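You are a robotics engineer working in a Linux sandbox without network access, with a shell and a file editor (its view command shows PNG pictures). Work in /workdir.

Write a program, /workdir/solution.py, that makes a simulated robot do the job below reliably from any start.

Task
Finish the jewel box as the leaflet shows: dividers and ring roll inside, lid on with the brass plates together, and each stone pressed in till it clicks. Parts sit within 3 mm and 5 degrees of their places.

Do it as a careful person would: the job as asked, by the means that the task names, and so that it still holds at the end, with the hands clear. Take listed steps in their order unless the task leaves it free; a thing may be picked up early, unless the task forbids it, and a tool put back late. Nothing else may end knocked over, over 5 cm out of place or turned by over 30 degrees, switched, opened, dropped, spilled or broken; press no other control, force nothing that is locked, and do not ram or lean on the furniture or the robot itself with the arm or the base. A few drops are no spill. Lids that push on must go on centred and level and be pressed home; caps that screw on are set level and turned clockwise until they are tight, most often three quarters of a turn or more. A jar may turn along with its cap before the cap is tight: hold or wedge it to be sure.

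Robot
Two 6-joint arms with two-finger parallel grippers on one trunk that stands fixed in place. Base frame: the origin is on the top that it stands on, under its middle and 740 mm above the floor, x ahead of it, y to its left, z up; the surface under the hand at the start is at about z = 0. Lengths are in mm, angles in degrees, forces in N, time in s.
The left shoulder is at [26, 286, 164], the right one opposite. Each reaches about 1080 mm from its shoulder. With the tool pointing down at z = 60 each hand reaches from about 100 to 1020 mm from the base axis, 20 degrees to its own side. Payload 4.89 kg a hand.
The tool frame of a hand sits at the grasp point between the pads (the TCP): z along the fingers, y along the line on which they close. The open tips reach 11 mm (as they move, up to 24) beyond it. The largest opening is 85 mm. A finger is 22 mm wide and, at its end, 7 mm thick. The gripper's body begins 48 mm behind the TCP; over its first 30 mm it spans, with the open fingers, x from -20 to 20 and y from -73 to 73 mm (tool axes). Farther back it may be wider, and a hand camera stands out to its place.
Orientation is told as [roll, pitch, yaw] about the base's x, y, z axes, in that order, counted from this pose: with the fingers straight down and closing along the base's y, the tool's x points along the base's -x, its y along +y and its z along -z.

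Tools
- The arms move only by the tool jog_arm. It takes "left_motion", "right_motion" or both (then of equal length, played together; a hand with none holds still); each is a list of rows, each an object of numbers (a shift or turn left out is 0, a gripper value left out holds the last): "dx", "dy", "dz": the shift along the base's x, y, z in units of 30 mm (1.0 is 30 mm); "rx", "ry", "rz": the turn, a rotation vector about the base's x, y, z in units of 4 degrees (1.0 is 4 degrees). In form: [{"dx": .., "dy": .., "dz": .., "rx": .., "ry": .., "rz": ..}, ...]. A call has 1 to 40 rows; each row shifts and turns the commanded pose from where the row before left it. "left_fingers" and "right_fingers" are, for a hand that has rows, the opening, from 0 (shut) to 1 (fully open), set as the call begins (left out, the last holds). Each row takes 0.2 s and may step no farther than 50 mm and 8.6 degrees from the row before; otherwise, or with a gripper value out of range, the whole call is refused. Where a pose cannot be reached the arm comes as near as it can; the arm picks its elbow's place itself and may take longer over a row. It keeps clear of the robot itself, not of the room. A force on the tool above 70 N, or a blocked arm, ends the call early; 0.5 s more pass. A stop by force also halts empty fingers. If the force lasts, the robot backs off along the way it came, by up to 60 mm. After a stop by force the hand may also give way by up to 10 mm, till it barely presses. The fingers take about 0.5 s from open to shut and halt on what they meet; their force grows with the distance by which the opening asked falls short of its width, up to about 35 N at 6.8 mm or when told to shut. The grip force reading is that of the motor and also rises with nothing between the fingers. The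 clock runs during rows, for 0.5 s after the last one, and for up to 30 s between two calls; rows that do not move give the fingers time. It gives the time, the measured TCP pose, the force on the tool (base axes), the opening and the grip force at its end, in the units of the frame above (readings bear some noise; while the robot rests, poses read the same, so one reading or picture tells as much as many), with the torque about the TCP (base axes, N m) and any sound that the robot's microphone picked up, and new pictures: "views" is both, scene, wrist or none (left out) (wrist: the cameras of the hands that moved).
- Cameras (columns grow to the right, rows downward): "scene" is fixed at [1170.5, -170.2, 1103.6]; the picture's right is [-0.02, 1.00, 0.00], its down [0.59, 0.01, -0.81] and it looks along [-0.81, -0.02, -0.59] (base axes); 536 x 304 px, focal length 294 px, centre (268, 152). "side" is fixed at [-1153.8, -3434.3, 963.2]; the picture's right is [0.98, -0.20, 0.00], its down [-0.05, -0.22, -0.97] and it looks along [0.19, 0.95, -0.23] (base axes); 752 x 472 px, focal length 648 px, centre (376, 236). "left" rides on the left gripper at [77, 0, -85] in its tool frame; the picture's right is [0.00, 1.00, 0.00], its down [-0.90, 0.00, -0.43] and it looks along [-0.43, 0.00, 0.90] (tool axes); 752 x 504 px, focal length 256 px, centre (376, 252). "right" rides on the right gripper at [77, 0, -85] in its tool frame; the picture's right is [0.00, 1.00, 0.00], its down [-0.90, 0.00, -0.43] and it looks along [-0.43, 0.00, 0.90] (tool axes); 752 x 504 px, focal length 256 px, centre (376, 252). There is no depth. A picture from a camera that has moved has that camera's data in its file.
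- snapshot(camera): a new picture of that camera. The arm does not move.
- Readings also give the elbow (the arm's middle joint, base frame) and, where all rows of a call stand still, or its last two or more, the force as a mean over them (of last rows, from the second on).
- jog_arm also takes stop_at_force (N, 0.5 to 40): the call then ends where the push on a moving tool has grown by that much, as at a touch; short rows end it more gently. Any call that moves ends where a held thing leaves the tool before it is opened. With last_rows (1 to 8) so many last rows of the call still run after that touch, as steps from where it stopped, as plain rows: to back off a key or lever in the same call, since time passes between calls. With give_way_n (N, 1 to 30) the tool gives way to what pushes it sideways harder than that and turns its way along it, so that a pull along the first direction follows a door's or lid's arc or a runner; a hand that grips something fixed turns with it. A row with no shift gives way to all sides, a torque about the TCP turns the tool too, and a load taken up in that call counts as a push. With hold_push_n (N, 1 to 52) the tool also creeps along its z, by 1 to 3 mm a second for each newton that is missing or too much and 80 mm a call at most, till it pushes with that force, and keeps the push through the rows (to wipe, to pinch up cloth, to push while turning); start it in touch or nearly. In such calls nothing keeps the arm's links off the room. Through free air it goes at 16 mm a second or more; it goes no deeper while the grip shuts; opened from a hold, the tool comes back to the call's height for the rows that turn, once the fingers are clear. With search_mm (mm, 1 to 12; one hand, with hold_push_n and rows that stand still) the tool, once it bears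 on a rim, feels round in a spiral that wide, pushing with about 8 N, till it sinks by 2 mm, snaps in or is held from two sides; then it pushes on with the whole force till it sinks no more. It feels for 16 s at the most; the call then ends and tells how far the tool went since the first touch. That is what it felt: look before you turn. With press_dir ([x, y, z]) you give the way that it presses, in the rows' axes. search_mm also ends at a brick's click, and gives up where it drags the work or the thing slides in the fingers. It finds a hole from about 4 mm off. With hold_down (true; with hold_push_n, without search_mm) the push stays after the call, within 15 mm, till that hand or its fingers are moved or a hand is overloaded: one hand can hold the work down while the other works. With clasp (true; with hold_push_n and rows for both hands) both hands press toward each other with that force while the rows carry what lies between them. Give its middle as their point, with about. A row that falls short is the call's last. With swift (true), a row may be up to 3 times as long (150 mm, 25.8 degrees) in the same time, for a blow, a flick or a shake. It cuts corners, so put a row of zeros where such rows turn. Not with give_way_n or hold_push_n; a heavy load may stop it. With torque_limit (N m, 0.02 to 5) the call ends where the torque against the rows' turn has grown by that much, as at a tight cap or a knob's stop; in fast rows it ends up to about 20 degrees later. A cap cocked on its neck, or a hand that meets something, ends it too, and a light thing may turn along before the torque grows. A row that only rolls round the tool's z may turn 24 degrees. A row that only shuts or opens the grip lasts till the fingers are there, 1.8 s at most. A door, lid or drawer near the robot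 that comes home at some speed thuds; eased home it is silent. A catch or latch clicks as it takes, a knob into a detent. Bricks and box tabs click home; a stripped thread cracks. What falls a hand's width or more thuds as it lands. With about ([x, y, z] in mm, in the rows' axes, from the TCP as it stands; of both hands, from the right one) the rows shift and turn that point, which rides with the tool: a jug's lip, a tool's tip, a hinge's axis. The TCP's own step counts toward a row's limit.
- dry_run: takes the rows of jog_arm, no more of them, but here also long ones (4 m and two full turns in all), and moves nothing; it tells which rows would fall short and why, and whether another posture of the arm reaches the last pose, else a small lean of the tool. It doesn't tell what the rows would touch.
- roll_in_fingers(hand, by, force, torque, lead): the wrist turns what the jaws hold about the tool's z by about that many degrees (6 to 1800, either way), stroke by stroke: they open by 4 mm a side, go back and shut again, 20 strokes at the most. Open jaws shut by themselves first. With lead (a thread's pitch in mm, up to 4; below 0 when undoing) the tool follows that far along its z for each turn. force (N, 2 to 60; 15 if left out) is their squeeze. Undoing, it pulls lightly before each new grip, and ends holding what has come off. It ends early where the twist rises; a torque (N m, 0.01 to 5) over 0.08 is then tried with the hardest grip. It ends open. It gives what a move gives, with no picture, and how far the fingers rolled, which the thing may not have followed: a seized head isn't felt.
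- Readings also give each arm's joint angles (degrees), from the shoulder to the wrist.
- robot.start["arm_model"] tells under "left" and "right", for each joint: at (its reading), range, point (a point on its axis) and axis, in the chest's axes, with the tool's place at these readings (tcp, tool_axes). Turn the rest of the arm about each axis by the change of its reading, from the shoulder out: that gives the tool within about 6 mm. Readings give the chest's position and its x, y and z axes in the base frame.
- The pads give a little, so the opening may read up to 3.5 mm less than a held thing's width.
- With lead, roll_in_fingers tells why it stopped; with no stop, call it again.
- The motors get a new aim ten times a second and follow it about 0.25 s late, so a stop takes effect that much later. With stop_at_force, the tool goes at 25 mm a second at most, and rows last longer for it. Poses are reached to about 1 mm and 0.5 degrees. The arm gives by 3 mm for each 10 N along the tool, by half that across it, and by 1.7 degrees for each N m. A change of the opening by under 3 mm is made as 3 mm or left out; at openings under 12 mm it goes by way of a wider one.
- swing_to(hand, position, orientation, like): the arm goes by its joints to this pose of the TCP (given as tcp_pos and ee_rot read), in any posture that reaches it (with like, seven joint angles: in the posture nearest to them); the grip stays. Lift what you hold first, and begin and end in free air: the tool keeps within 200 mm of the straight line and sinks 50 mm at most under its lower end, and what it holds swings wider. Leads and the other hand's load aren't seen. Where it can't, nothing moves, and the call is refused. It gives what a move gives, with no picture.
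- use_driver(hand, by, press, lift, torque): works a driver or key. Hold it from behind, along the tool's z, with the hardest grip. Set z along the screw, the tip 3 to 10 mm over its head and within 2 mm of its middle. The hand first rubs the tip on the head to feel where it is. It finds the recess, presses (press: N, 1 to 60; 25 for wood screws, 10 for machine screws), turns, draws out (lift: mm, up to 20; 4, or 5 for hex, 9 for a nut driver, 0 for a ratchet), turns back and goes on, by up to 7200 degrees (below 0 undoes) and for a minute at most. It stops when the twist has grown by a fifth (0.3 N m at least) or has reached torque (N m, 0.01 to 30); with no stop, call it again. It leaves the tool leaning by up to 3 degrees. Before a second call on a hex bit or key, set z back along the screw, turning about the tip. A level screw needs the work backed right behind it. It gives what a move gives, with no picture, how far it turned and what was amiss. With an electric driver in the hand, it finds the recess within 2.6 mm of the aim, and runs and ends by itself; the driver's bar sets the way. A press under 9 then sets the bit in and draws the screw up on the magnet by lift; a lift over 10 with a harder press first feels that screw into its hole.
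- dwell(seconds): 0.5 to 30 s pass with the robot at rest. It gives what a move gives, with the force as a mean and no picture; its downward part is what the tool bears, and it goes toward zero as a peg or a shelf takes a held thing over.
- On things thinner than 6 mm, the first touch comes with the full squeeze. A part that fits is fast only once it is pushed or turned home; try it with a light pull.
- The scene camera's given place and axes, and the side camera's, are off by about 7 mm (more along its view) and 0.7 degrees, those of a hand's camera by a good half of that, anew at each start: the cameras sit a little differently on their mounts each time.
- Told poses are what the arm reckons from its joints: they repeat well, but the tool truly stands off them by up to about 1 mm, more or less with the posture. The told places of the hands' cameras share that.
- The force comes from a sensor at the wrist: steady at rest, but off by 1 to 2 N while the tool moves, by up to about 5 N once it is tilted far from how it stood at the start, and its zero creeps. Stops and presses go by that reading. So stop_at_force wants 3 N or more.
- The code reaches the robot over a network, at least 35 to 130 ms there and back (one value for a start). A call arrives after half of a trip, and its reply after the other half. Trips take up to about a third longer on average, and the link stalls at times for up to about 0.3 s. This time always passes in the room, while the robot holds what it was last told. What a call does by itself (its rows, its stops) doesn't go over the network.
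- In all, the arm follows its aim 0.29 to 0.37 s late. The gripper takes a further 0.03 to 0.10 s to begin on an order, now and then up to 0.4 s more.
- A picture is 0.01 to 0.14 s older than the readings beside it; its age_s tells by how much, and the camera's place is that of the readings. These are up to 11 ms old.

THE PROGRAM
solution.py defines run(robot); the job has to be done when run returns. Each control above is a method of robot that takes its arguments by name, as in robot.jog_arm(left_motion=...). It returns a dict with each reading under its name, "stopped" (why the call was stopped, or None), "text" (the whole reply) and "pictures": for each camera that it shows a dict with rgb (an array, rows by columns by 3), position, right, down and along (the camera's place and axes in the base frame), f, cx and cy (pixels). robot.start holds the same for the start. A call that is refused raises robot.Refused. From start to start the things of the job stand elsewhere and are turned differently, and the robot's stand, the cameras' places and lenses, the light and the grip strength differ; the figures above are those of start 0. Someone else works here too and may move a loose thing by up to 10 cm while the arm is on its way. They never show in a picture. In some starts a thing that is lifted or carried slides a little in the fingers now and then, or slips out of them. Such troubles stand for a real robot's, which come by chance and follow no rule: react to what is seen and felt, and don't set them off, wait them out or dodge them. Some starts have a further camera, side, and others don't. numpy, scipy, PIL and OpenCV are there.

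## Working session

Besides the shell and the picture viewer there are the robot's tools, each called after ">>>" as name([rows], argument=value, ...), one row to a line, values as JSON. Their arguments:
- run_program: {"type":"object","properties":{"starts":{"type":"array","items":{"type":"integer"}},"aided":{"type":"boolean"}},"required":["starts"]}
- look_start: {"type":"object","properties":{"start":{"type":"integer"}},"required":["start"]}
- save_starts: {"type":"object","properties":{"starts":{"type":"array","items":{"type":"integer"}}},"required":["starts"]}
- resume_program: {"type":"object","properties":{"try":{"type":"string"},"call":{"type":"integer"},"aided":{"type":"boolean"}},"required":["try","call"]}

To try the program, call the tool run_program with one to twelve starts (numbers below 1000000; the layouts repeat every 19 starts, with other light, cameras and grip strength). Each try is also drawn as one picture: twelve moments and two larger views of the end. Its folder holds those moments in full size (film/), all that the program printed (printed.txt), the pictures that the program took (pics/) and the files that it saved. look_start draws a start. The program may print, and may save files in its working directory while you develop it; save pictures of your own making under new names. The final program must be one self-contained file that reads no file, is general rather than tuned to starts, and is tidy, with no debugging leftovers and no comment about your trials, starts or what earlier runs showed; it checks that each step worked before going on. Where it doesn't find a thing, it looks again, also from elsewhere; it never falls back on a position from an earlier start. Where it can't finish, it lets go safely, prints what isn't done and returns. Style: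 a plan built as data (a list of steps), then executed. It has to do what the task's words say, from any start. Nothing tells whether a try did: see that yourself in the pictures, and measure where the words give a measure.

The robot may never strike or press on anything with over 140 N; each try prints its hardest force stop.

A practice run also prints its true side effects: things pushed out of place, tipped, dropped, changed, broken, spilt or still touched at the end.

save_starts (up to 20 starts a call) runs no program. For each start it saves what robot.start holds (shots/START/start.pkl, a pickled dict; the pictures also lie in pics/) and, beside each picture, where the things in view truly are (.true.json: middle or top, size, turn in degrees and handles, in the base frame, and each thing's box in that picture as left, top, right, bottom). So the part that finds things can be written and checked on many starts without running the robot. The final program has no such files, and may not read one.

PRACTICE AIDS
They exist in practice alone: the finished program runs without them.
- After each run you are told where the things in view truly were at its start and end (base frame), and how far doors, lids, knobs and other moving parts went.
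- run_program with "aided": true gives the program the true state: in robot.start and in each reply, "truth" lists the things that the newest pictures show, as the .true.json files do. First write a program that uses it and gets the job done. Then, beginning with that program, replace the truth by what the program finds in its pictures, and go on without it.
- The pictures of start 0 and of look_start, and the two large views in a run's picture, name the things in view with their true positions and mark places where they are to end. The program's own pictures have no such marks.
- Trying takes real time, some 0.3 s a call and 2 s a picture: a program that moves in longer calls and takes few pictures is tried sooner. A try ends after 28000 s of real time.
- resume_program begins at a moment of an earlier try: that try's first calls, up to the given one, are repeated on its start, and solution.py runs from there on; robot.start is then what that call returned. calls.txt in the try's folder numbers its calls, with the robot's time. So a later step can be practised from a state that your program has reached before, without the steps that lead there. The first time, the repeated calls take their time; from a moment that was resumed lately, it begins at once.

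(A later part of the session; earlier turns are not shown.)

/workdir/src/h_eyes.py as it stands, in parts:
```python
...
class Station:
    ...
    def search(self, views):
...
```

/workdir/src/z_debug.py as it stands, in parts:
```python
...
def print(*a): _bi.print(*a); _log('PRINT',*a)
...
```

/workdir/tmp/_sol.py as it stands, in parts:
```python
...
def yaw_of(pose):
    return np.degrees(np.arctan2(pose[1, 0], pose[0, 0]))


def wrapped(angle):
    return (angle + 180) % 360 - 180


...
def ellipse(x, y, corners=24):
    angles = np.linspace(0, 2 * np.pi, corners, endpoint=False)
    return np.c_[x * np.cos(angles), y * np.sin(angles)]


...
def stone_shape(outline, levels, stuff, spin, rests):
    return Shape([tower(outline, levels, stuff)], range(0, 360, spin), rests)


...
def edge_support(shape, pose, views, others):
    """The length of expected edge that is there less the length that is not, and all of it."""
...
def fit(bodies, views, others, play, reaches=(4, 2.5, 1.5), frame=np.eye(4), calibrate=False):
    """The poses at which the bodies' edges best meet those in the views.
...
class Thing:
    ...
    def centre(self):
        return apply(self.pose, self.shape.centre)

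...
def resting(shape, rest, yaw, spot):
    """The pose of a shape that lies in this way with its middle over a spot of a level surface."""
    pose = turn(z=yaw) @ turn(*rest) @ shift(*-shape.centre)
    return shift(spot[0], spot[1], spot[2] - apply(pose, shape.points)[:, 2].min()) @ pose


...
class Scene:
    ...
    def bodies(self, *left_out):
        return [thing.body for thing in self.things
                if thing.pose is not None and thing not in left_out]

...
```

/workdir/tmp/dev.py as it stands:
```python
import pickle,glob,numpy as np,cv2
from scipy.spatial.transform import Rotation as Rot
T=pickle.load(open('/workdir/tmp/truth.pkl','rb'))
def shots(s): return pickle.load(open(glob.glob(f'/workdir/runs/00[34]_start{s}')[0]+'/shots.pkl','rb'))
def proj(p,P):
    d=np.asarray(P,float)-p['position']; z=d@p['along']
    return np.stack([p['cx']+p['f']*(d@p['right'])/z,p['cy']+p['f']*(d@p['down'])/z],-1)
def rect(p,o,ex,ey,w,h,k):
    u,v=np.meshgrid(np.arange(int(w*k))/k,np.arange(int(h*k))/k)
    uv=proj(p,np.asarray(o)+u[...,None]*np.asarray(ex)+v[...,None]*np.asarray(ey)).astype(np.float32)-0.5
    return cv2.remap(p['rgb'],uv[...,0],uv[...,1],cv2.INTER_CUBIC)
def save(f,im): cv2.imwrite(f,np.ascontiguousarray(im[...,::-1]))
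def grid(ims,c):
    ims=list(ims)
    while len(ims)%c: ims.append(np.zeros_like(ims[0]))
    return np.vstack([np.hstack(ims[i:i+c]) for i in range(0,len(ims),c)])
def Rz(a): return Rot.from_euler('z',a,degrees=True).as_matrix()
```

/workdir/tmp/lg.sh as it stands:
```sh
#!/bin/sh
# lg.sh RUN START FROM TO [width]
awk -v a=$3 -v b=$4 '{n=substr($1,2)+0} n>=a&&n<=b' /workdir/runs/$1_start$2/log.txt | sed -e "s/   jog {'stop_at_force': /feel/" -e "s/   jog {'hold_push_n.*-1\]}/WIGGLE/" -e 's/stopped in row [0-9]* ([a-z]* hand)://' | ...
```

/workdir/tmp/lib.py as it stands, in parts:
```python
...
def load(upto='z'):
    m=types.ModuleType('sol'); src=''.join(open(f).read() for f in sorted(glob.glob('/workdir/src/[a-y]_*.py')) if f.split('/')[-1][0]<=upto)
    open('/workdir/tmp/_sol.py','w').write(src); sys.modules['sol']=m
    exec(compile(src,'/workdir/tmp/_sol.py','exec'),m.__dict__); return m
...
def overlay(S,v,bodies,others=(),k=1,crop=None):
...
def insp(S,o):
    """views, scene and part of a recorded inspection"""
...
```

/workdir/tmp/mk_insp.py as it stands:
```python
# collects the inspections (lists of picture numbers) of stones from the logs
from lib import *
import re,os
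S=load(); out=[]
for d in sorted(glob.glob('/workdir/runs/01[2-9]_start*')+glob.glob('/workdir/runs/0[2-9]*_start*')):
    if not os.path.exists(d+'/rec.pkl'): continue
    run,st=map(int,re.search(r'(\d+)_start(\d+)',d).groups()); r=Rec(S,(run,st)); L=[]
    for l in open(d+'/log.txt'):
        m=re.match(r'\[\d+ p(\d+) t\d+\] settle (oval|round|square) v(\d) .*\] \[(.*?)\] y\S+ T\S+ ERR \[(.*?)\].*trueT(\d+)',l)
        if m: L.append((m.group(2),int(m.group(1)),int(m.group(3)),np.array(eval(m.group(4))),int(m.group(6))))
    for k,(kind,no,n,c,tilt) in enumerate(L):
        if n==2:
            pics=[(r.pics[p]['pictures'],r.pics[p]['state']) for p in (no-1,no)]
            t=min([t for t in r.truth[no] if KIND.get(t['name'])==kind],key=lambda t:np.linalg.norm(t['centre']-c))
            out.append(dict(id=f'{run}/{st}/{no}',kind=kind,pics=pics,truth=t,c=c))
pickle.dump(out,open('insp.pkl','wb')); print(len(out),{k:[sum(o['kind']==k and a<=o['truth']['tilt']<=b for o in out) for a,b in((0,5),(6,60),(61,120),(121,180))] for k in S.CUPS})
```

>>> run_program(starts=[0,13,14,15,16,17,18], aided=true)

```text
start 0: the program ran to its end; ended at 450 s after 298 calls; force stops 0; side effects: none; picture: runs/017_start0/film.png
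truly, at the start (base frame, mm): jewel box middle [365.0, 87.0, 21.0], turned -160.0 degrees; short divider middle [394.0, 314.0, 17.0], turned -106.0 degrees; long divider middle [444.0, 300.0, 17.0], turned -106.0 degrees; ring roll middle [194.0, 144.0, 12.0], turned 101.0 degrees; jewel box lid middle [435.0, -199.0, 23.0], turned -92.0 degrees; oval stone middle [413.0, -333.0, 8.0], turned -126.0 degrees; leaflet middle [611.0, 0.0, 133.0], turned -88.0 degrees; scrap tray middle [415.0, -590.0, 11.0], turned -90.0 degrees; divider rack middle [419.0, 307.0, 6.0], turned -106.0 degrees; leaflet middle [617.0, -790.0, 133.0], turned -90.0 degrees
truly, at the end (base frame, mm): jewel box middle [366.0, 87.0, 21.0], turned -160.0 degrees; ring roll middle [349.0, 57.0, 20.0], turned -160.0 degrees; jewel box lid middle [366.0, 87.0, 58.0], turned -160.0 degrees; oval stone middle [315.0, 69.0, 60.0], turned -160.0 degrees; oval stone middle [418.0, 106.0, 60.0], turned -162.0 degrees; round stone middle [352.0, 48.0, 60.0], turned 96.0 degrees; square stone middle [330.0, 108.0, 59.0], turned 20.0 degrees; candle cup middle [355.0, -790.0, 189.0], turned -90.0 degrees; drip pan middle [355.0, -790.0, 170.0], turned -90.0 degrees; purple cone bead middle [355.0, -790.0, 153.0], turned -90.0 degrees; scrap tray middle [415.0, -590.0, 11.0], turned -90.0 degrees; leaflet middle [617.0, -790.0, 133.0], turned -90.0 degrees; cracked bead middle [285.0, -630.0, 15.0], turned -90.0 degrees; candlestick foot middle [355.0, -790.0, 88.0], turned -90.0 degrees
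The box is finished.

start 13: the program ran to its end; ended at 668 s after 387 calls; force stops 0; side effects: none; picture: runs/017_start13/film.png
truly, at the start (base frame, mm): jewel box middle [240.0, 153.0, 21.0], turned 81.0 degrees; short divider middle [314.0, 346.0, 17.0], turned -91.0 degrees; long divider middle [366.0, 344.0, 17.0], turned -91.0 degrees; ring roll middle [355.0, 111.0, 12.0], turned 93.0 degrees; jewel box lid middle [319.0, -146.0, 23.0], turned -87.0 degrees; oval stone middle [35.0, 99.0, 8.0], turned 131.0 degrees; oval stone middle [237.0, 20.0, 8.0], turned 106.0 degrees; leaflet middle [505.0, 106.0, 133.0], turned -88.0 degrees; divider rack middle [340.0, 345.0, 6.0], turned -91.0 degrees
truly, at the end (base frame, mm): jewel box middle [243.0, 156.0, 21.0], turned 79.0 degrees; short divider middle [239.0, 135.0, 21.0], turned 169.0 degrees; long divider middle [244.0, 156.0, 21.0], turned 79.0 degrees; ring roll middle [224.0, 187.0, 20.0], turned 79.0 degrees; jewel box lid middle [244.0, 157.0, 58.0], turned 79.0 degrees; oval stone middle [233.0, 103.0, 60.0], turned -102.0 degrees; oval stone middle [255.0, 211.0, 60.0], turned 77.0 degrees; round stone middle [218.0, 189.0, 60.0], turned 47.0 degrees; round stone middle [208.0, 136.0, 60.0], turned 87.0 degrees; square stone middle [270.0, 124.0, 59.0], turned -102.0 degrees; square stone middle [281.0, 177.0, 59.0], turned 169.0 degrees; divider rack middle [341.0, 345.0, 6.0], turned -91.0 degrees
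long divider: the long divider does not go in
square: the square stone is not where it was
The box is finished.

start 14: the program ran to its end; ended at 1014 s after 740 calls; force stops 0; side effects: none; picture: runs/017_start14/film.png
truly, at the start (base frame, mm): jewel box middle [355.0, 75.0, 21.0], turned 76.0 degrees; short divider middle [365.0, 235.0, 17.0], turned -54.0 degrees; long divider middle [407.0, 265.0, 17.0], turned -54.0 degrees; ring roll middle [514.0, 279.0, 12.0], turned 14.0 degrees; jewel box lid middle [431.0, -140.0, 23.0], turned -91.0 degrees; oval stone middle [173.0, -351.0, 8.0], turned 163.0 degrees; oval stone middle [314.0, -82.0, 12.0], turned -46.0 degrees; round stone middle [182.0, -6.0, 8.0], turned -179.0 degrees; round stone middle [116.0, -249.0, 8.0], turned 56.0 degrees; square stone middle [243.0, -14.0, 7.0], turned 9.0 degrees; square stone middle [138.0, -171.0, 7.0], turned 41.0 degrees; leaflet middle [610.0, 20.0, 133.0], turned -90.0 degrees; divider rack middle [386.0, 250.0, 6.0], turned -54.0 degrees; scrap tray middle [415.0, -590.0, 11.0], turned -90.0 degrees; stone board middle [266.0, -178.0, 3.0], turned -90.0 degrees
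truly, at the end (base frame, mm): jewel box middle [352.0, 76.0, 21.0], turned 76.0 degrees; short divider middle [347.0, 54.0, 21.0], turned -14.0 degrees; long divider middle [352.0, 76.0, 21.0], turned 76.0 degrees; ring roll middle [335.0, 107.0, 20.0], turned -105.0 degrees; jewel box lid middle [352.0, 76.0, 58.0], turned 76.0 degrees; oval stone middle [173.0, -351.0, 8.0], turned 163.0 degrees; oval stone middle [365.0, 130.0, 60.0], turned -103.0 degrees; round stone middle [327.0, 110.0, 60.0], turned 171.0 degrees; round stone middle [314.0, 58.0, 60.0], turned 99.0 degrees; square stone middle [389.0, 94.0, 59.0], turned -15.0 degrees; square stone middle [376.0, 42.0, 59.0], turned 75.0 degrees
lid: the lid has slid in the fingers
lid: the lid slipped out of the fingers
oval: the oval stone is out of reach
oval: the oval stone cannot be looked at
oval: the oval stone is out of reach
oval: the oval stone cannot be looked at
oval: the oval stone is out of reach
oval: the oval stone cannot be looked at
oval: the oval stone is out of reach
oval: the oval stone cannot be looked at
oval: the oval stone is out of reach
oval: the oval stone cannot be looked at
oval: the oval stone is out of reach
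oval: the oval stone cannot be looked at
oval: the oval stone is out of reach
oval: the oval stone cannot be looked at
oval: the oval stone is out of reach
oval: the oval stone cannot be looked at
oval: the oval stone is out of reach
oval: the oval stone cannot be looked at
oval: the oval stone is out of reach
oval: the oval stone cannot be looked at
square: the square stone slipped out of the fingers
Not done: oval

start 15: the program ran to its end; ended at 665 s after 427 calls; force stops 0; side effects: none; picture: runs/017_start15/film.png
truly, at the start (base frame, mm): jewel box middle [237.0, 135.0, 21.0], turned -103.0 degrees; short divider middle [375.0, 270.0, 17.0], turned -55.0 degrees; long divider middle [418.0, 300.0, 17.0], turned -55.0 degrees; ring roll middle [222.0, 299.0, 12.0], turned -143.0 degrees; jewel box lid middle [174.0, -28.0, 23.0], turned -178.0 degrees; oval stone middle [475.0, 28.0, 8.0], turned 164.0 degrees; oval stone middle [350.0, -318.0, 8.0], turned 76.0 degrees; round stone middle [362.0, -15.0, 8.0], turned -70.0 degrees; square stone middle [408.0, -204.0, 7.0], turned 86.0 degrees; square stone middle [395.0, -165.0, 7.0], turned -148.0 degrees; leaflet middle [617.0, 30.0, 133.0], turned -90.0 degrees; divider rack middle [396.0, 285.0, 6.0], turned -55.0 degrees; stone board middle [273.0, -190.0, 3.0], turned -90.0 degrees
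truly, at the end (base frame, mm): jewel box middle [237.0, 136.0, 21.0], turned -103.0 degrees; short divider middle [242.0, 158.0, 21.0], turned -13.0 degrees; long divider middle [238.0, 136.0, 21.0], turned -103.0 degrees; ring roll middle [257.0, 104.0, 20.0], turned -104.0 degrees; jewel box lid middle [238.0, 136.0, 58.0], turned -103.0 degrees; oval stone middle [226.0, 83.0, 60.0], turned 76.0 degrees; oval stone middle [250.0, 190.0, 60.0], turned 76.0 degrees; round stone middle [263.0, 103.0, 60.0], turned -46.0 degrees; round stone middle [275.0, 156.0, 60.0], turned 157.0 degrees; square stone middle [212.0, 170.0, 59.0], turned 167.0 degrees; candle cup middle [355.0, -790.0, 189.0], turned -90.0 degrees; drip pan middle [355.0, -790.0, 170.0], turned -90.0 degrees; purple cone bead middle [355.0, -790.0, 153.0], turned -90.0 degrees; scrap tray middle [415.0, -590.0, 11.0], turned -90.0 degrees; leaflet middle [617.0, -790.0, 133.0], turned -90.0 degrees; cracked bead middle [285.0, -630.0, 15.0], turned -90.0 degrees
ring roll: the ring roll has moved
oval: the oval stone slipped out of the fingers
oval: the oval stone is out of reach
oval: the oval stone is out of reach
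oval: the oval stone is out of reach
The box is finished.

start 16: the program ran to its end; ended at 520 s after 342 calls; force stops 0; side effects: none; picture: runs/017_start16/film.png
truly, at the start (base frame, mm): jewel box middle [247.0, 65.0, 21.0], turned -93.0 degrees; short divider middle [359.0, 161.0, 17.0], turned -81.0 degrees; long divider middle [411.0, 169.0, 17.0], turned -81.0 degrees; ring roll middle [87.0, 265.0, 12.0], turned -73.0 degrees; jewel box lid middle [380.0, -319.0, 23.0], turned 83.0 degrees; oval stone middle [192.0, -353.0, 8.0], turned -48.0 degrees; round stone middle [353.0, -83.0, 8.0], turned -53.0 degrees; round stone middle [393.0, 42.0, 8.0], turned -4.0 degrees; leaflet middle [565.0, -91.0, 133.0], turned -89.0 degrees; divider rack middle [385.0, 165.0, 6.0], turned -81.0 degrees; stone board middle [223.0, -240.0, 3.0], turned -90.0 degrees; scrap tray middle [365.0, -640.0, 11.0], turned -90.0 degrees
truly, at the end (base frame, mm): jewel box middle [248.0, 65.0, 21.0], turned -93.0 degrees; short divider middle [250.0, 87.0, 21.0], turned -3.0 degrees; long divider middle [248.0, 65.0, 21.0], turned -93.0 degrees; jewel box lid middle [249.0, 65.0, 58.0], turned -93.0 degrees; oval stone middle [252.0, 120.0, 60.0], turned 86.0 degrees; oval stone middle [246.0, 10.0, 60.0], turned -92.0 degrees; round stone middle [282.0, 90.0, 60.0], turned -38.0 degrees; round stone middle [280.0, 37.0, 60.0], turned -2.0 degrees; square stone middle [216.0, 40.0, 59.0], turned 177.0 degrees; square stone middle [218.0, 94.0, 59.0], turned -3.0 degrees; candle cup middle [305.0, -840.0, 189.0], turned -90.0 degrees; scrap tray middle [365.0, -640.0, 11.0], turned -90.0 degrees; drip pan middle [305.0, -840.0, 170.0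], turned -90.0 degrees; purple cone bead middle [305.0, -840.0, 153.0], turned -90.0 degrees; leaflet middle [567.0, -840.0, 133.0], turned -90.0 degrees; cracked bead middle [235.0, -680.0, 15.0], turned -90.0 degrees
The box is finished.

start 17: the program ran to its end; ended at 510 s after 335 calls; force stops 0; side effects: none; picture: runs/017_start17/film.png
truly, at the start (base frame, mm): jewel box middle [252.0, 30.0, 21.0], turned 133.0 degrees; short divider middle [392.0, 276.0, 17.0], turned -125.0 degrees; long divider middle [434.0, 246.0, 17.0], turned -125.0 degrees; ring roll middle [200.0, 311.0, 12.0], turned -20.0 degrees; jewel box lid middle [470.0, -305.0, 23.0], turned 120.0 degrees; oval stone middle [388.0, -164.0, 8.0], turned -110.0 degrees; oval stone middle [281.0, -350.0, 8.0], turned 133.0 degrees; round stone middle [439.0, 48.0, 8.0], turned 77.0 degrees; round stone middle [336.0, -305.0, 8.0], turned 125.0 degrees; square stone middle [384.0, 71.0, 7.0], turned -179.0 degrees; square stone middle [416.0, -1.0, 7.0], turned 28.0 degrees; leaflet middle [610.0, 54.0, 133.0], turned -89.0 degrees; divider rack middle [413.0, 261.0, 6.0], turned -125.0 degrees; scrap tray middle [415.0, -590.0, 11.0], turned -90.0 degrees; stone board middle [273.0, -190.0, 3.0], turned -90.0 degrees
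truly, at the end (base frame, mm): jewel box middle [253.0, 30.0, 21.0], turned 137.0 degrees; short divider middle [269.0, 15.0, 21.0], turned -133.0 degrees; long divider middle [253.0, 29.0, 21.0], turned 137.0 degrees; ring roll middle [215.0, 31.0, 20.0], turned -43.0 degrees; jewel box lid middle [252.0, 30.0, 58.0], turned 137.0 degrees; oval stone middle [212.0, 67.0, 60.0], turned -44.0 degrees; round stone middle [211.0, 25.0, 60.0], turned 88.0 degrees; square stone middle [254.0, 72.0, 59.0], turned -133.0 degrees; square stone middle [294.0, 35.0, 59.0], turned 47.0 degrees; candle cup middle [355.0, -790.0, 189.0], turned -90.0 degrees; drip pan middle [355.0, -790.0, 170.0], turned -90.0 degrees; purple cone bead middle [355.0, -790.0, 153.0], turned -90.0 degrees; scrap tray middle [415.0, -590.0, 11.0], turned -90.0 degrees; leaflet middle [617.0, -790.0, 133.0], turned -90.0 degrees; cracked bead middle [285.0, -630.0, 15.0], turned -90.0 degrees; candlestick foot middle [355.0, -790.0, 88.0], turned -90.0 degrees
The box is finished.

start 18: the program ran to its end; ended at 558 s after 370 calls; force stops 0; side effects: none; picture: runs/017_start18/film.png
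truly, at the start (base frame, mm): jewel box middle [334.0, -52.0, 21.0], turned 89.0 degrees; short divider middle [365.0, 139.0, 17.0], turned -74.0 degrees; long divider middle [415.0, 153.0, 17.0], turned -74.0 degrees; ring roll middle [106.0, -88.0, 12.0], turned 65.0 degrees; jewel box lid middle [423.0, -348.0, 23.0], turned -82.0 degrees; oval stone middle [286.0, 115.0, 8.0], turned 173.0 degrees; oval stone middle [297.0, -461.0, 8.0], turned 30.0 degrees; round stone middle [222.0, -33.0, 8.0], turned 27.0 degrees; round stone middle [377.0, -180.0, 8.0], turned -114.0 degrees; square stone middle [174.0, -317.0, 13.0], turned 108.0 degrees; square stone middle [234.0, -119.0, 7.0], turned 148.0 degrees; leaflet middle [610.0, -79.0, 133.0], turned -89.0 degrees; scrap tray middle [415.0, -690.0, 11.0], turned -90.0 degrees; stone board middle [214.0, -268.0, 3.0], turned -92.0 degrees; cracked bead middle [285.0, -730.0, 15.0], turned -90.0 degrees; divider rack middle [390.0, 146.0, 6.0], turned -74.0 degrees
truly, at the end (base frame, mm): jewel box middle [333.0, -50.0, 21.0], turned 90.0 degrees; short divider middle [333.0, -72.0, 21.0], turned 0.0 degrees; long divider middle [333.0, -50.0, 21.0], turned 90.0 degrees; ring roll middle [307.0, -23.0, 20.0], turned 90.0 degrees; jewel box lid middle [334.0, -49.0, 58.0], turned 90.0 degrees; oval stone middle [334.0, 6.0, 60.0], turned 90.0 degrees; oval stone middle [334.0, -104.0, 60.0], turned 88.0 degrees; round stone middle [302.0, -22.0, 60.0], turned 19.0 degrees; round stone middle [302.0, -76.0, 60.0], turned -101.0 degrees; square stone middle [366.0, -76.0, 59.0], turned 90.0 degrees; square stone middle [366.0, -22.0, 59.0], turned -180.0 degrees; scrap tray middle [415.0, -690.0, 11.0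], turned -90.0 degrees; candle cup middle [355.0, -890.0, 189.0], turned -90.0 degrees; drip pan middle [355.0, -890.0, 170.0], turned -90.0 degrees; purple cone bead middle [355.0, -890.0, 153.0], turned -90.0 degrees; cracked bead middle [285.0, -730.0, 15.0], turned -90.0 degrees
The box is finished.
```

```bash
cd /workdir/tmp; python chk.py 017; grep -n -m1 "out of reach" ../runs/017_start14/log.txt; grep -E "settle oval|dry|PRINT" ../runs/017_start14/log.txt | sed -n '1,30p' | cut -c1-190
```

```text
7_start0 short:0.8,0 long:1.0,0 ring:2.6,0 lid:0.0,0 oval:1.1,0/0.4,2 round:0.5,0/0.7,0 square:0.4,0
_start13 short:0.5,0 long:1.0,0 ring:0.9,0 lid:1.0,1 oval:0.5,1/1.5,2 round:1.3,0/0.7,0 square:1.5,1
_start14 short:0.7,0 long:0.0,0 ring:1.1,1 lid:0.0,0 oval:0.7,1 round:0.5,0/0.6,0 square:0.8,1
_start15 short:0.6,0 long:1.0,0 ring:1.7,1 lid:1.0,0 oval:1.5,1/0.7,1 round:1.0,0/1.2,0 square:1.3,0
_start16 short:0.8,0 long:0.0,0 ring:1.8,0 lid:1.0,0 oval:1.1,1/0.9,1 round:1.0,0/0.8,0 square:0.5,0
_start17 short:0.1,1 long:0.0,0 ring:2.0,0 lid:1.4,0 oval:0.9,1/0.6,2 round:0.4,0/0.8,0 square:1.1,0
_start18 short:0.0,0 long:0.0,0 ring:1.1,0 lid:0.0,0 oval:0.0,0/0.0,2 round:0.0,0/0.0,0 square:0.0,0
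124:[252 p42 t345] PRINT oval: the oval stone is out of reach
[120 p25 t196] PRINT lid: the lid has slid in the fingers
[137 p27 t224] PRINT lid: the lid slipped out of the fingers
[175 p34 t271] settle oval v1 [  1.  300.8] [312.7, -82.3, 16.2] y134.5 T177.6 ERR [-1.3, -0.3, 4.2] y0.5 trueT20
[178 p35 t274] settle oval v2 [  0.91 237.07] [313.1, -81.5, 13.1] y129.5 T6.6 ERR [-0.9, 0.5, 1.1] y-4.5 trueT20
[195 p37 t300] settle oval v1 [ 1.   62.21] [414.5, -81.8, 8.4] y134.7 T180.0 ERR [-0.5, 1.2, 0.4] y-0.3 trueT0
[198 p38 t303] settle oval v2 [  0.95 370.4 ] [414.5, -82.3, 8.4] y132.1 T0.0 ERR [-0.5, 0.7, 0.4] y-2.9 trueT0
[223 p41 t341] settle oval v1 [ 1.   21.36] [172.6, -350.0, 8.3] y162.0 T180.0 ERR [-0.4, 1.0, 0.3] y-1.0 trueT0
[226 p42 t345] settle oval v2 [  0.98 401.65] [172.6, -350.5, 8.4] y161.1 T0.0 ERR [-0.4, 0.5, 0.4] y-1.9 trueT0
[227 p42 t345]    dry left hand would fall short: row 5, 6, 7 (row 5: the arm would meet the other arm; short by 38.0 mm and 0.0 degrees; another posture of the arm reaches the last pose)
[228 p42 t345]    dry left hand would fall short: row 5, 6, 7 (row 5: the arm would meet the other arm; short by 38.0 mm and 0.0 degrees; another posture of the arm reaches the last pose)
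[229 p42 t345]    dry left hand would fall short: row 1, 2, 3, 4, 5, 6, 7, 8, 9, 10 (row 1: the arm would meet the robot's body; short by 16.0 mm and 19.0 degrees; another posture of the arm
[230 p42 t345]    dry left hand would fall short: row 1, 2, 3, 4, 5, 6, 7, 8, 9, 10 (row 1: the arm would meet the robot's body; short by 16.0 mm and 19.0 degrees; another posture of the arm
[231 p42 t345]    dry left hand would fall short: row 2, 3, 4, 5, 6, 7 (row 2: the arm would meet the robot's body; short by 4.0 mm and 6.0 degrees; another posture of the arm reaches the la
[232 p42 t345]    dry left hand would fall short: row 2, 3, 4, 5, 6, 7, 8 (row 2: the arm would meet the robot's body; short by 4.0 mm and 6.0 degrees; another posture of the arm reaches the
[233 p42 t345]    dry left hand would fall short: row 4, 5, 6, 7 (row 4: the arm would meet the other arm; short by 5.0 mm and 8.0 degrees; another posture of the arm reaches the last pose)
[234 p42 t345]    dry left hand would fall short: row 4, 5, 6, 7 (row 4: the arm would meet the other arm; short by 5.0 mm and 8.0 degrees; another posture of the arm reaches the last pose)
[235 p42 t345]    dry left hand would fall short: row 6 (row 6: the arm would meet the robot's body; short by 31.0 mm and 0.0 degrees; another posture of the arm reaches the last pose)
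[236 p42 t345]    dry left hand would fall short: row 6 (row 6: the arm would meet the robot's body; short by 31.0 mm and 0.0 degrees; another posture of the arm reaches the last pose)
[237 p42 t345]    dry left hand would fall short: row 6 (row 6: the arm would meet the robot's body; short by 31.0 mm and 0.0 degrees; another posture of the arm reaches the last pose)
[238 p42 t345]    dry left hand would fall short: row 6 (row 6: the arm would meet the robot's body; short by 15.0 mm and 0.0 degrees; another posture of the arm reaches the last pose)
[239 p42 t345]    dry left hand would fall short: row 6 (row 6: the arm would meet the robot's body; short by 15.0 mm and 0.0 degrees; another posture of the arm reaches the last pose)
[240 p42 t345]    dry left hand would fall short: row 6 (row 6: the arm would meet the robot's body; short by 15.0 mm and 0.0 degrees; another posture of the arm reaches the last pose)
[241 p42 t345]    dry left hand would fall short: row 6, 7 (row 6: the arm would meet the other arm; short by 31.0 mm and 0.0 degrees; another posture of the arm reaches the last pose)
[242 p42 t345]    dry left hand would fall short: row 6, 7 (row 6: the arm would meet the other arm; short by 31.0 mm and 0.0 degrees; another posture of the arm reaches the last pose)
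[243 p42 t345]    dry left hand would fall short: row 6, 7 (row 6: the arm would meet the other arm; short by 31.0 mm and 0.0 degrees; another posture of the arm reaches the last pose)
[244 p42 t345]    dry left hand would fall short: row 1, 2, 3, 4, 5, 6, 7, 8, 9, 10, 11 (row 1: the arm would meet the robot's body; short by 13.0 mm and 18.0 degrees; another posture of the
[245 p42 t345]    dry left hand would fall short: row 1, 2, 3, 4, 5, 6, 7, 8, 9, 10 (row 1: the arm would meet the robot's body; short by 13.0 mm and 18.0 degrees; another posture of the arm
[246 p42 t345]    dry left hand would fall short: row 1, 2, 3, 4, 5, 6, 7, 8, 9, 10, 11 (row 1: the arm would meet the robot's body; short by 13.0 mm and 18.0 degrees; another posture of the
[247 p42 t345]    dry left hand would fall short: row 6 (row 6: the arm would meet the robot's body; short by 21.0 mm and 0.0 degrees; another posture of the arm reaches the last pose)
[248 p42 t345]    dry left hand would fall short: row 6 (row 6: the arm would meet the robot's body; short by 21.0 mm and 0.0 degrees; another posture of the arm reaches the last pose)
```

```bash
cd /workdir/tmp; echo "--13"; ./lg.sh 017 13 62 100 150 | grep -v dry; echo "--15"; grep -B4 -A8 "slipped" ../runs/017_start15/log.txt | cut -c1-170;  grep -E -A3 "out of reach" ../runs/017_start15/log.txt | cut -c1-150
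```

```text
--13
[66 p16 t115] has_slid long divider 0.64  d -0.3 -0.1 w6.0 held: [240.5, 153.9, 69.2] y80.9 T0.3 ERR [0.5, -0.1, 0.2] y179.9 trueT0
[66 p16 t115] refit box 0.78 [240.7, 153.1, 21.0] y80.6 T0.0 ERR [0.7, 0.1, -0.0] y-0.4 trueT0
[68 p16 t120] feel5} [243.1, 167.8, 68.6] F [-0.3, 0.1, 0.1] w 6.0  TOUCH  
[69 p16 t128] WIGGLE [242.8, 167.9, 56.8] F [-0.3, 0.7, 3.2] w 6.0   
[70 p16 t129] feel5} [243.1, 168.3, 55.8] F [0.2, 0.8, -0.1] w 6.0  TOUCH  
[71 p16 t138] WIGGLE [242.6, 168.6, 55.3] F [-1.3, 1.0, 4.1] w 6.0   
[72 p16 t139] feel5} [242.5, 168.8, 54.4] F [0.1, -0.9, 0.2] w 6.0  TOUCH  
[76 p17 t142] has_slid long divider 0.50  d 0.8 -0.1 w6.0 held: [241.2, 152.8, 68.7] y80.7 T0.1 ERR [0.2, 0.8, -1.3] y179.7 trueT4
[76 p17 t142] refit box 0.75 [241.1, 154.1, 21.0] y80.7 T0.0 ERR [1.1, 0.1, 0.0] y-0.3 trueT0
[78 p17 t149] feel5} [243.8, 168.7, 54.5] F [-0.3, -0.2, 1.0] w 6.0  TOUCH  
[79 p17 t157] WIGGLE [243.0, 169.2, 54.1] F [-0.7, 3.4, 3.9] w 6.0   
[80 p17 t158] feel5} [243.0, 169.3, 54.2] F [-0.2, -0.1, 1.1] w 6.0  TOUCH  
[81 p17 t166] WIGGLE [243.0, 169.6, 53.9] F [-0.2, 0.1, 4.3] w 6.0   
[82 p17 t168] feel5} [243.0, 169.6, 53.9] F [0.6, -0.7, 0.8] w 6.0  TOUCH  
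[83 p17 t170] PRINT long divider: the long divider does not go in
[86 p17 t180] feel4} [407.8, -317.2, 39.9] F [-0.1, -0.3, 0.3] w 6.0  TOUCH  
[87 p17 t181] feel14} [408.1, -318.0, 36.0] F [-1.2, 0.0, 6.3] w 6.0   
[89 p17 t185] set_down tooltilt 0
[92 p18 t189] settle long divider v1 [0.89 4.87] [401.4, -330.1, 12.5] y60.0 T0.0 ERR [0.4, 0.9, -0.5] y180.0 trueT0
[95 p19 t195] settle long divider v2 [  0.84 202.05] [401.2, -330.6, 12.5] y-120.0 T0.0 ERR [0.2, 0.4, -0.5] y0.0 trueT0
[96 p19 t195] choose_move long divider left cost 20 final True open 24 tooltilt 0
[98 p20 t200] refit long divider 0.86 [401.1, -330.6, 12.5] y-120.0 T0.0 ERR [0.1, 0.4, -0.5] y-0.0 trueT0
--15
[184 p38 t297]    jog {'hold_push_n': 4, 'press_dir': [0, 0, -1]} [223.9, 82.3, 85.1] F [-1.6, 0.7, 4.7] w 22.0   
[185 p38 t298]    jog {'stop_at_force': 5} [223.3, 82.4, 85.0] F [0.9, 0.8, 2.4] w 22.0 stopped in row 4 (right hand): TOUCH  
[186 p38 t301]    jog {'stop_at_force': 18} [223.5, 82.5, 85.0] F [0.3, 0.6, 2.9] w 22.0 stopped in row 7 (right hand): TOUCH  
[187 p38 t302]    jog {} [224.0, 82.5, 116.1] F [0.3, 0.6, 0.4] w 0.0 stopped in row 4 (right hand): the held thing left the tool; the commanded pose is now the measured 
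[187 p38 t302] PRINT oval: the oval stone slipped out of the fingers
[190 p39 t304] find oval v1 True [230.6, 110.0, 60.3] y87.5 T0.0 ERR [-0.4, 2.0, 0.3] y3.5 trueT144
[193 p40 t306] settle oval v1 [ 0.99 33.57] [231.5, 110.1, 60.3] y83.7 T180.0 ERR [0.5, 2.1, 0.3] y-0.3 trueT144
[196 p41 t308] settle oval v2 [  0.94 313.76] [231.5, 107.3, 63.2] y99.5 T28.6 ERR [0.5, -0.7, 3.2] y15.5 trueT144
[196 p41 t308] PRINT oval: the oval stone is out of reach
[202 p42 t330] settle oval v1 [ 0.87 36.7 ] [231.5, 109.6, 67.0] y85.6 T31.5 ERR [0.5, 1.6, 7.0] y1.6 trueT144
[205 p43 t333] settle oval v2 [ 0.9  43.29] [231.5, 106.8, 60.9] y76.5 T141.4 ERR [0.5, -1.2, 0.9] y-7.5 trueT144
[208 p44 t337] settle oval v3 [  0.9  228.41] [230.7, 107.0, 64.0] y93.5 T32.4 ERR [-0.3, -1.0, 4.0] y9.5 trueT144
[208 p44 t337] PRINT oval: the oval stone is out of reach
[196 p41 t308] PRINT oval: the oval stone is out of reach
[202 p42 t330] settle oval v1 [ 0.87 36.7 ] [231.5, 109.6, 67.0] y85.6 T31.5 ERR [0.5, 1.6, 7.0] y1.6 trueT144
[205 p43 t333] settle oval v2 [ 0.9  43.29] [231.5, 106.8, 60.9] y76.5 T141.4 ERR [0.5, -1.2, 0.9] y-7.5 trueT144
[208 p44 t337] settle oval v3 [  0.9  228.41] [230.7, 107.0, 64.0] y93.5 T32.4 ERR [-0.3, -1.0, 4.0] y9.5 trueT144
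[208 p44 t337] PRINT oval: the oval stone is out of reach
[211 p45 t341] settle oval v1 [  0.84 189.46] [231.5, 107.3, 64.5] y83.8 T145.4 ERR [0.5, -0.7, 4.5] y-0.2 trueT144
[214 p46 t344] settle oval v2 [ 0.92 58.18] [232.0, 107.2, 63.3] y95.4 T31.1 ERR [1.0, -0.8, 3.3] y11.4 trueT144
[217 p47 t348] settle oval v3 [  0.91 491.19] [231.5, 107.2, 60.2] y76.3 T140.8 ERR [0.5, -0.8, 0.2] y-7.7 trueT144
[217 p47 t348] PRINT oval: the oval stone is out of reach
[223 p48 t371] settle oval v1 [  0.94 102.63] [230.8, 107.4, 63.3] y84.2 T150.7 ERR [-0.2, -0.6, 3.3] y0.2 trueT144
[226 p49 t373] settle oval v2 [  0.96 686.23] [230.7, 107.1, 61.6] y80.3 T138.7 ERR [-0.3, -0.9, 1.6] y-3.7 trueT144
[227 p49 t373] choose_move oval right cost 377 final False open 49 tooltilt 8
```

```bash
cd /workdir/tmp; ./lg.sh 017 15 160 187 170 | grep -v dry; echo; grep -h calibrate ../runs/01[567]_start*/log.txt | sed -e 's/.*calibrate//' -e 's/\] \[.*ERR/] E/' | cut -c1-90 | head -12; echo; grep -h -E "refit ring|sits ring|has_slid ring" ../runs/017_start{0,17}/log.txt | cut -c1-150
```

```text
[161 p37 t248] refit oval 0.68 [475.3, 28.4, 8.3] y162.6 T0.0 ERR [0.3, 0.4, 0.3] y-1.4 trueT0
[166 p37 t256] feel8} [475.7, 28.4, 29.8] F [0.8, 1.2, 1.1] w 40.5   
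[175 p38 t269] has_slid oval 0.62  d 0.8 -0.0 w22.0 held: [223.8, 80.7, 92.8] y77.6 T0.2 ERR [-0.2, -0.3, 2.8] y-5.4 trueT0
[175 p38 t269] refit lid 0.68 [235.9, 135.3, 57.9] y-102.7 T0.0 ERR [-0.1, 0.3, -0.1] y0.3 trueT0
[180 p38 t277] feel5} [224.2, 81.6, 85.9] F [0.8, 0.9, 1.9] w 22.0  TOUCH  
[181 p38 t285] WIGGLE [224.3, 82.1, 85.2] F [-1.4, -1.4, 5.5] w 22.0   
[182 p38 t287] feel5} [224.1, 82.0, 85.2] F [0.5, 1.0, 2.3] w 22.0  TOUCH  
[183 p38 t289] feel18} [224.1, 82.0, 85.2] F [0.4, 1.1, 3.0] w 22.0  TOUCH  
[184 p38 t297] WIGGLE [223.9, 82.3, 85.1] F [-1.6, 0.7, 4.7] w 22.0   
[185 p38 t298] feel5} [223.3, 82.4, 85.0] F [0.9, 0.8, 2.4] w 22.0  TOUCH  
[186 p38 t301] feel18} [223.5, 82.5, 85.0] F [0.3, 0.6, 2.9] w 22.0  TOUCH  
[187 p38 t302]    jog {} [224.0, 82.5, 116.1] F [0.3, 0.6, 0.4] w 0.0  the held thing left the tool; the commanded pose is now the measured one  
[187 p38 t302] PRINT oval: the oval stone slipped out of the fingers

 left [-0.63  1.55  4.37 -0.05  0.18 -0.24] E [-0.7, 1.4, -0.0] y0.1 trueT0
 right [-2.33  2.55 -0.46 -0.13 -0.08  0.04] E [-0.8, 0.5, -0.4] y0.3 trueT0
 left [-2.29  1.03  2.57  0.3   0.12  0.01] E [0.8, 0.3, -0.0] y0.5 trueT0
 right [ 1.34 -0.22  1.58 -0.13  0.17 -0.15] E [-0.1, 1.2, 0.1] y0.2 trueT0
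 left [-4.37 -0.94  3.72 -0.47 -0.03  0.31] E [0.9, 0.3, 0.0] y-0.4 trueT0
 right [ 0.18  0.64 -5.58 -0.26  0.3   0.17] E [1.7, -1.6, -0.1] y-0.7 trueT0
 left [ 1.31  0.46  8.61  0.39 -0.34 -0.2 ] E [-0.2, -0.4, -0.0] y0.5 trueT0
 right [ 1.97  0.97 -5.87  0.07  0.04 -0.77] E [-0.1, 0.1, 0.0] y0.6 trueT0
 left [-3.68  4.59 -7.94 -0.26  0.15 -0.04] E [-0.3, -0.5, -0.0] y0.3 trueT0
 right [ 1.09 -0.66 -2.08  0.14 -0.44  0.25] E [-0.2, -1.5, -0.1] y0.1 trueT0
 left [ 1.74 -5.08  1.93 -0.29  0.16 -0.13] E [0.2, 0.1, -0.0] y0.2 trueT0
 left [ 2.41 -2.1  -8.07 -0.19 -0.14  0.11] E [0.3, -0.2, -0.0] y-0.1 trueT0

[82 p20 t128] refit ring roll 0.66 [194.5, 144.6, 12.0] y100.9 T0.0 ERR [0.5, 0.6, -0.0] y-0.1 trueT0
[92 p21 t145] has_slid ring roll 0.40  d -0.0 0.0 w35.8 held: [349.6, 55.5, 68.4] y-159.8 T0.1 ERR [-0.4, 0.5, -0.6] y0.2 trueT0
[99 p22 t154] refit ring roll 0.87 [348.8, 56.3, 20.5] y-159.2 T0.1 ERR [-0.2, 0.3, 0.5] y-0.2 trueT0
[99 p22 t154] sits ring roll True [1.6 0.4]
[108 p24 t184] refit ring roll 0.48 [200.3, 311.1, 12.0] y160.2 T0.0 ERR [0.3, 0.1, 0.0] y0.2 trueT0
[122 p25 t204] has_slid ring roll 0.53  d -0.5 0.0 w36.0 held: [216.5, 32.7, 67.6] y132.7 T0.2 ERR [0.5, -0.3, -0.4] y-0.3 trueT1
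[129 p26 t213] refit ring roll 0.71 [215.7, 33.0, 21.3] y132.5 T0.5 ERR [0.7, 0.0, 1.3] y-0.5 trueT0
[129 p26 t213] sits ring roll True [1.4 0.5]
```

```bash
cd /workdir/tmp; cat > t_stat.py <<'E'
import re,glob,sys,numpy as np
np.set_printoptions(suppress=True,precision=2)
R={}
for d in sorted(sum((glob.glob(f'/workdir/runs/{r}_start*') for r in sys.argv[1:]),[])):
    last=None
    for l in open(d+'/log.txt'):
        m=re.search(r'has_slid (.*?) (-?\d\.\d+) (SLID)? d (\S+) (\S+) w(\S+) .*ERR (\[.*?\]) y(\S+) trueT(\d+)',l)
        if m: last=(m.group(1),float(m.group(2)),float(m.group(4)),np.array(eval(m.group(7))),float(m.group(8)),int(m.group(9)),d[-11:]); continue
        m=re.search(r'refit (box|lid) \S+ .*ERR (\[.*?\]) y(\S+)',l)
        if m and last:
            e=np.array(eval(m.group(2))); R.setdefault(last[0],[]).append((last[1],last[2],np.linalg.norm((last[3]-e)[:2]),last[3][2],last[4]-float(m.group(3)),last[5],last[6])); last=None
for k,v in R.items():
    a=np.array([x[:6] for x in v],float); y=(a[:,4]+90)%180-90
    print(f"{k:14s} n{len(a)} merit min {a[:,0].min():.2f} med {np.median(a[:,0]):.2f} |d| max {abs(a[:,1]).max():.1f} xy rms {np.sqrt((a[:,2]**2).mean()):.2f} max {a[:,2].max():.1f} z {a[:,3].mean():.1f}+-{a[:,3].std():.1f} yaw rms {np.sqrt((y**2).mean()):.1f} max {abs(y).max():.1f}")
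    print('     odd:',[(x[6],x[0],x[1],round(x[2],1),float(x[3]),x[5]) for x in v if x[2]>1.9 or abs(x[3]-a[:,3].mean())>1.8 or x[5]>2])
E
python t_stat.py 015 016 017 | sed 's/np.float64//g'
```

```text
short divider  n20 merit min 0.43 med 0.65 |d| max 1.4 xy rms 0.70 max 1.2 z 0.2+-0.8 yaw rms 0.5 max 1.0
     odd: [('017_start14', 0.76, 0.5, (0.8), 3.2, 1)]
long divider   n22 merit min 0.50 med 0.71 |d| max 1.7 xy rms 0.77 max 1.3 z 0.4+-0.6 yaw rms 0.4 max 0.9
     odd: [('017_start13', 0.5, 0.8, (1.1), -1.3, 4)]
ring roll      n20 merit min 0.18 med 0.46 |d| max 1.0 xy rms 0.73 max 1.3 z 0.7+-1.7 yaw rms 0.4 max 1.0
     odd: [('/016_start2', 0.18, 1.0, (0.5), 7.7, 0)]
lid            n22 merit min 0.26 med 0.52 |d| max 0.8 xy rms 0.77 max 1.3 z 0.7+-0.7 yaw rms 1.0 max 3.5
     odd: [('/015_start4', 0.26, -0.3, (0.6), 3.3, 0)]
oval           n40 merit min 0.36 med 0.64 |d| max 1.1 xy rms 0.94 max 2.1 z 0.8+-0.6 yaw rms 2.4 max 6.2
     odd: [('015_start12', 0.81, -0.7, (2.1), 0.3, 1), ('015_start13', 0.8, -0.7, (2.0), 0.7, 0), ('017_start13', 0.5, -0.5, (2.1), 1.2, 1), ('017_start15', 0.62, 0.8, (0.6), 2.8, 0)]
round          n42 merit min 0.44 med 0.75 |d| max 1.3 xy rms 0.89 max 2.2 z 0.8+-0.6 yaw rms 4.3 max 7.4
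     odd: [('/015_start4', 0.73, 1.2, (0.2), 2.9, 0), ('/015_start4', 0.88, 1.2, (0.1), 2.8, 0), ('017_start17', 0.8, 1.0, (2.2), 0.3, 0)]
square         n39 merit min 0.04 med 0.32 |d| max 1.9 xy rms 0.85 max 1.7 z -0.1+-0.3 yaw rms 0.4 max 1.1
     odd: []
```

```bash
cd /workdir/tmp; cat > t_oy.py <<'E'
import re,glob,numpy as np
R={}
for d in sorted(glob.glob('/workdir/runs/01[5-9]_start*')):
    for l in open(d+'/log.txt'):
        m=re.search(r'(settle oval v\d|refit oval|has_slid oval).* T(\S+) ERR .*\] y(\S+) trueT(\d+)',l)
        if m and int(m.group(4))<3: R.setdefault(m.group(1),[]).append((float(m.group(3))+90)%180-90)
for k,v in R.items(): v=np.array(v); v=v[abs(v)<20]; print(k,len(v),v.mean().round(2),v.std().round(2),np.sort(abs(v))[-4:].round(1))
E
python t_oy.py; sed -i "s#glob.glob('/workdir/runs/01\[2-9\]_start\*')#glob.glob('/workdir/runs/01[5-9]_start*')#" mk_insp.py; OMP_NUM_THREADS=1 python mk_insp.py
cat > t_ov.py <<'E'
from lib import *
S=load(); O=[o for o in pickle.load(open('insp.pkl','rb')) if o['kind']=='oval' and o['truth']['tilt']<2]; ims=[]; E=[]
for o in O:
    vs,sc,part=insp(S,o); t=o['truth']; others=sc.bodies(part); sh=part.shape
    pose=S.resting(sh,S.UPRIGHT,t['yaw'],(*part.centre[:2],t['centre'][2]-8))
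    ps=[S.fit([(sh,pose)],v,others,S.LEVEL,(2.5,1.5,1.5))[0] for v in (vs[:1],vs[1:])]
    E.append([S.wrapped(S.yaw_of(p)-t['yaw']) for p in ps])
    if abs(E[-1][0])>2 and len(ims)<8: ims.append(overlay(S,vs[0],[(sh,ps[0])],others,k=4,crop=34))
E=np.array(E); print(len(E),E.mean(0),E.std(0)); save('a.png',grid(ims,4))
E
OMP_NUM_THREADS=1 python t_ov.py
```

```text
settle oval v1 56 -0.35 1.08 [2.4 2.4 2.7 2.8]
settle oval v2 57 -0.68 2.18 [3.7 4.  4.2 5.8]
refit oval 52 -0.08 1.59 [2.6 2.6 3.7 6.5]
has_slid oval 40 -0.45 2.3 [5.3 5.4 6.2 6.4]
178 {'oval': [57, 3, 1, 4], 'round': [43, 2, 0, 0], 'square': [56, 0, 10, 2]}
57 [-0.44275753 -0.30975835] [1.68471618 1.73699931]
```

View /workdir/tmp/a.png

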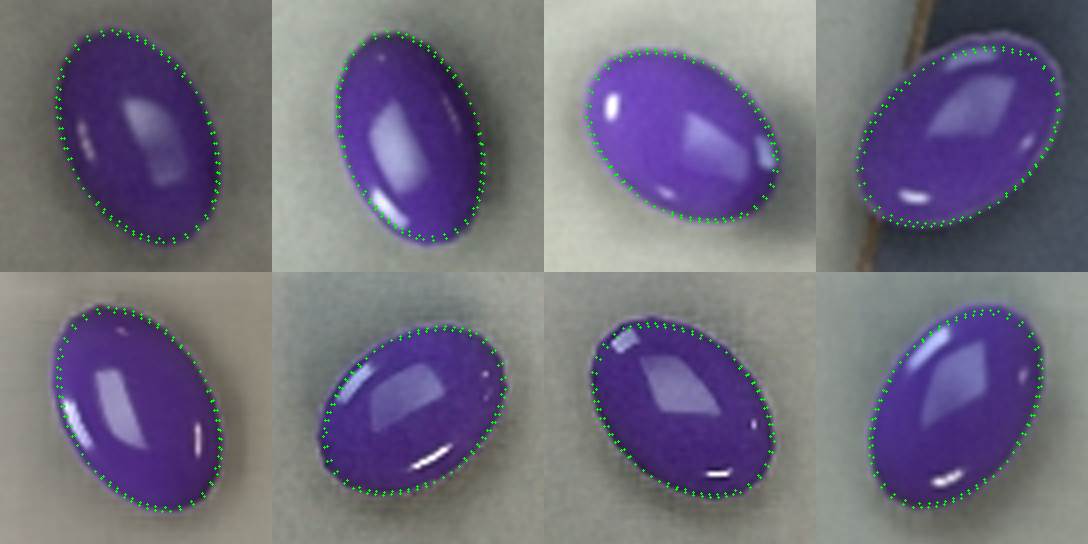

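```bash
cd /workdir/tmp; cat > t_ovfit.py <<'E'
from lib import *
import sys
S=load(); kind=sys.argv[1]; O=[o for o in pickle.load(open('insp.pkl','rb')) if o['kind']==kind and o['truth']['tilt']<2][::2]
D=[]
for o in O:
    vs,sc,part=insp(S,o); D.append((o['truth'],vs,sc.bodies(part),part.centre))
def shape(p):
    a,b,band,h=p; dome=[(0.95,0),(1,1),(1,band)]+[(np.cos(t),band+(h-band)*np.sin(t)) for t in np.radians([18,36,54,72,88])]
    return S.stone_shape(S.ellipse(a,b,32) if kind=='oval' else S.ellipse(a,a),dome,'purple' if kind=='oval' else 'teal',180,[S.UPRIGHT])
def score(p):
    sh=shape(p); tot=[]; E=[]
    for t,vs,others,c in D:
        pose=S.resting(sh,S.UPRIGHT,t['yaw']+2,(c[0],c[1],t['centre'][2]-8)); row=[]; e=[]
        for v in vs:
            q=S.fit([(sh,pose)],[v],others,S.LEVEL,(2.5,1.5,1.5))[0]; su,l=S.edge_support(sh,q,[v],others); row.append(su/l); e.append(S.wrapped(S.yaw_of(q)-t['yaw']))
        tot.append(row); E.append(e)
    return np.mean(tot),np.mean(tot,0).round(2),np.std(E,0).round(2)
p=np.array([10.8,15.8,9.7,16.4] if kind=='oval' else [10.3,0,9.7,16.4]); steps=[.15,.15,.6,.4]; best=score(p); print(p,best,flush=True)
for it in range(2):
    for i in (0,1,2,3) if kind=='oval' else (0,2,3):
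        for sg in (1,-1):
            while True:
                q=p.copy(); q[i]+=sg*steps[i]; s=score(q)
                if s[0]>best[0]+.002: best,p=s,q
                else: break
    print(kind,p.round(2),best,flush=True)
E
export OMP_NUM_THREADS=1; (timeout 560 python t_ovfit.py oval > o1.txt &  timeout 560 python t_ovfit.py round > o2.txt; wait); cat o1.txt o2.txt
```

```text
[10.8 15.8  9.7 16.4] (np.float64(0.4380125948484754), array([0.44, 0.43]), array([0.58, 0.85]))
oval [10.8 15.8  8.5 17.6] (np.float64(0.49945661980829936), array([0.5, 0.5]), array([0.51, 0.79]))
oval [10.65 15.8   7.3  17.6 ] (np.float64(0.5545301767848381), array([0.57, 0.54]), array([0.97, 1.08]))
[10.3  0.   9.7 16.4] (np.float64(0.479769975878065), array([0.43, 0.52]), array([0.16, 0.53]))
round [10.15  0.    9.1  16.4 ] (np.float64(0.5604637725846169), array([0.55, 0.57]), array([0.15, 0.3 ]))
round [10.15  0.    9.1  16.4 ] (np.float64(0.5604637725846169), array([0.55, 0.57]), array([0.15, 0.3 ]))
```

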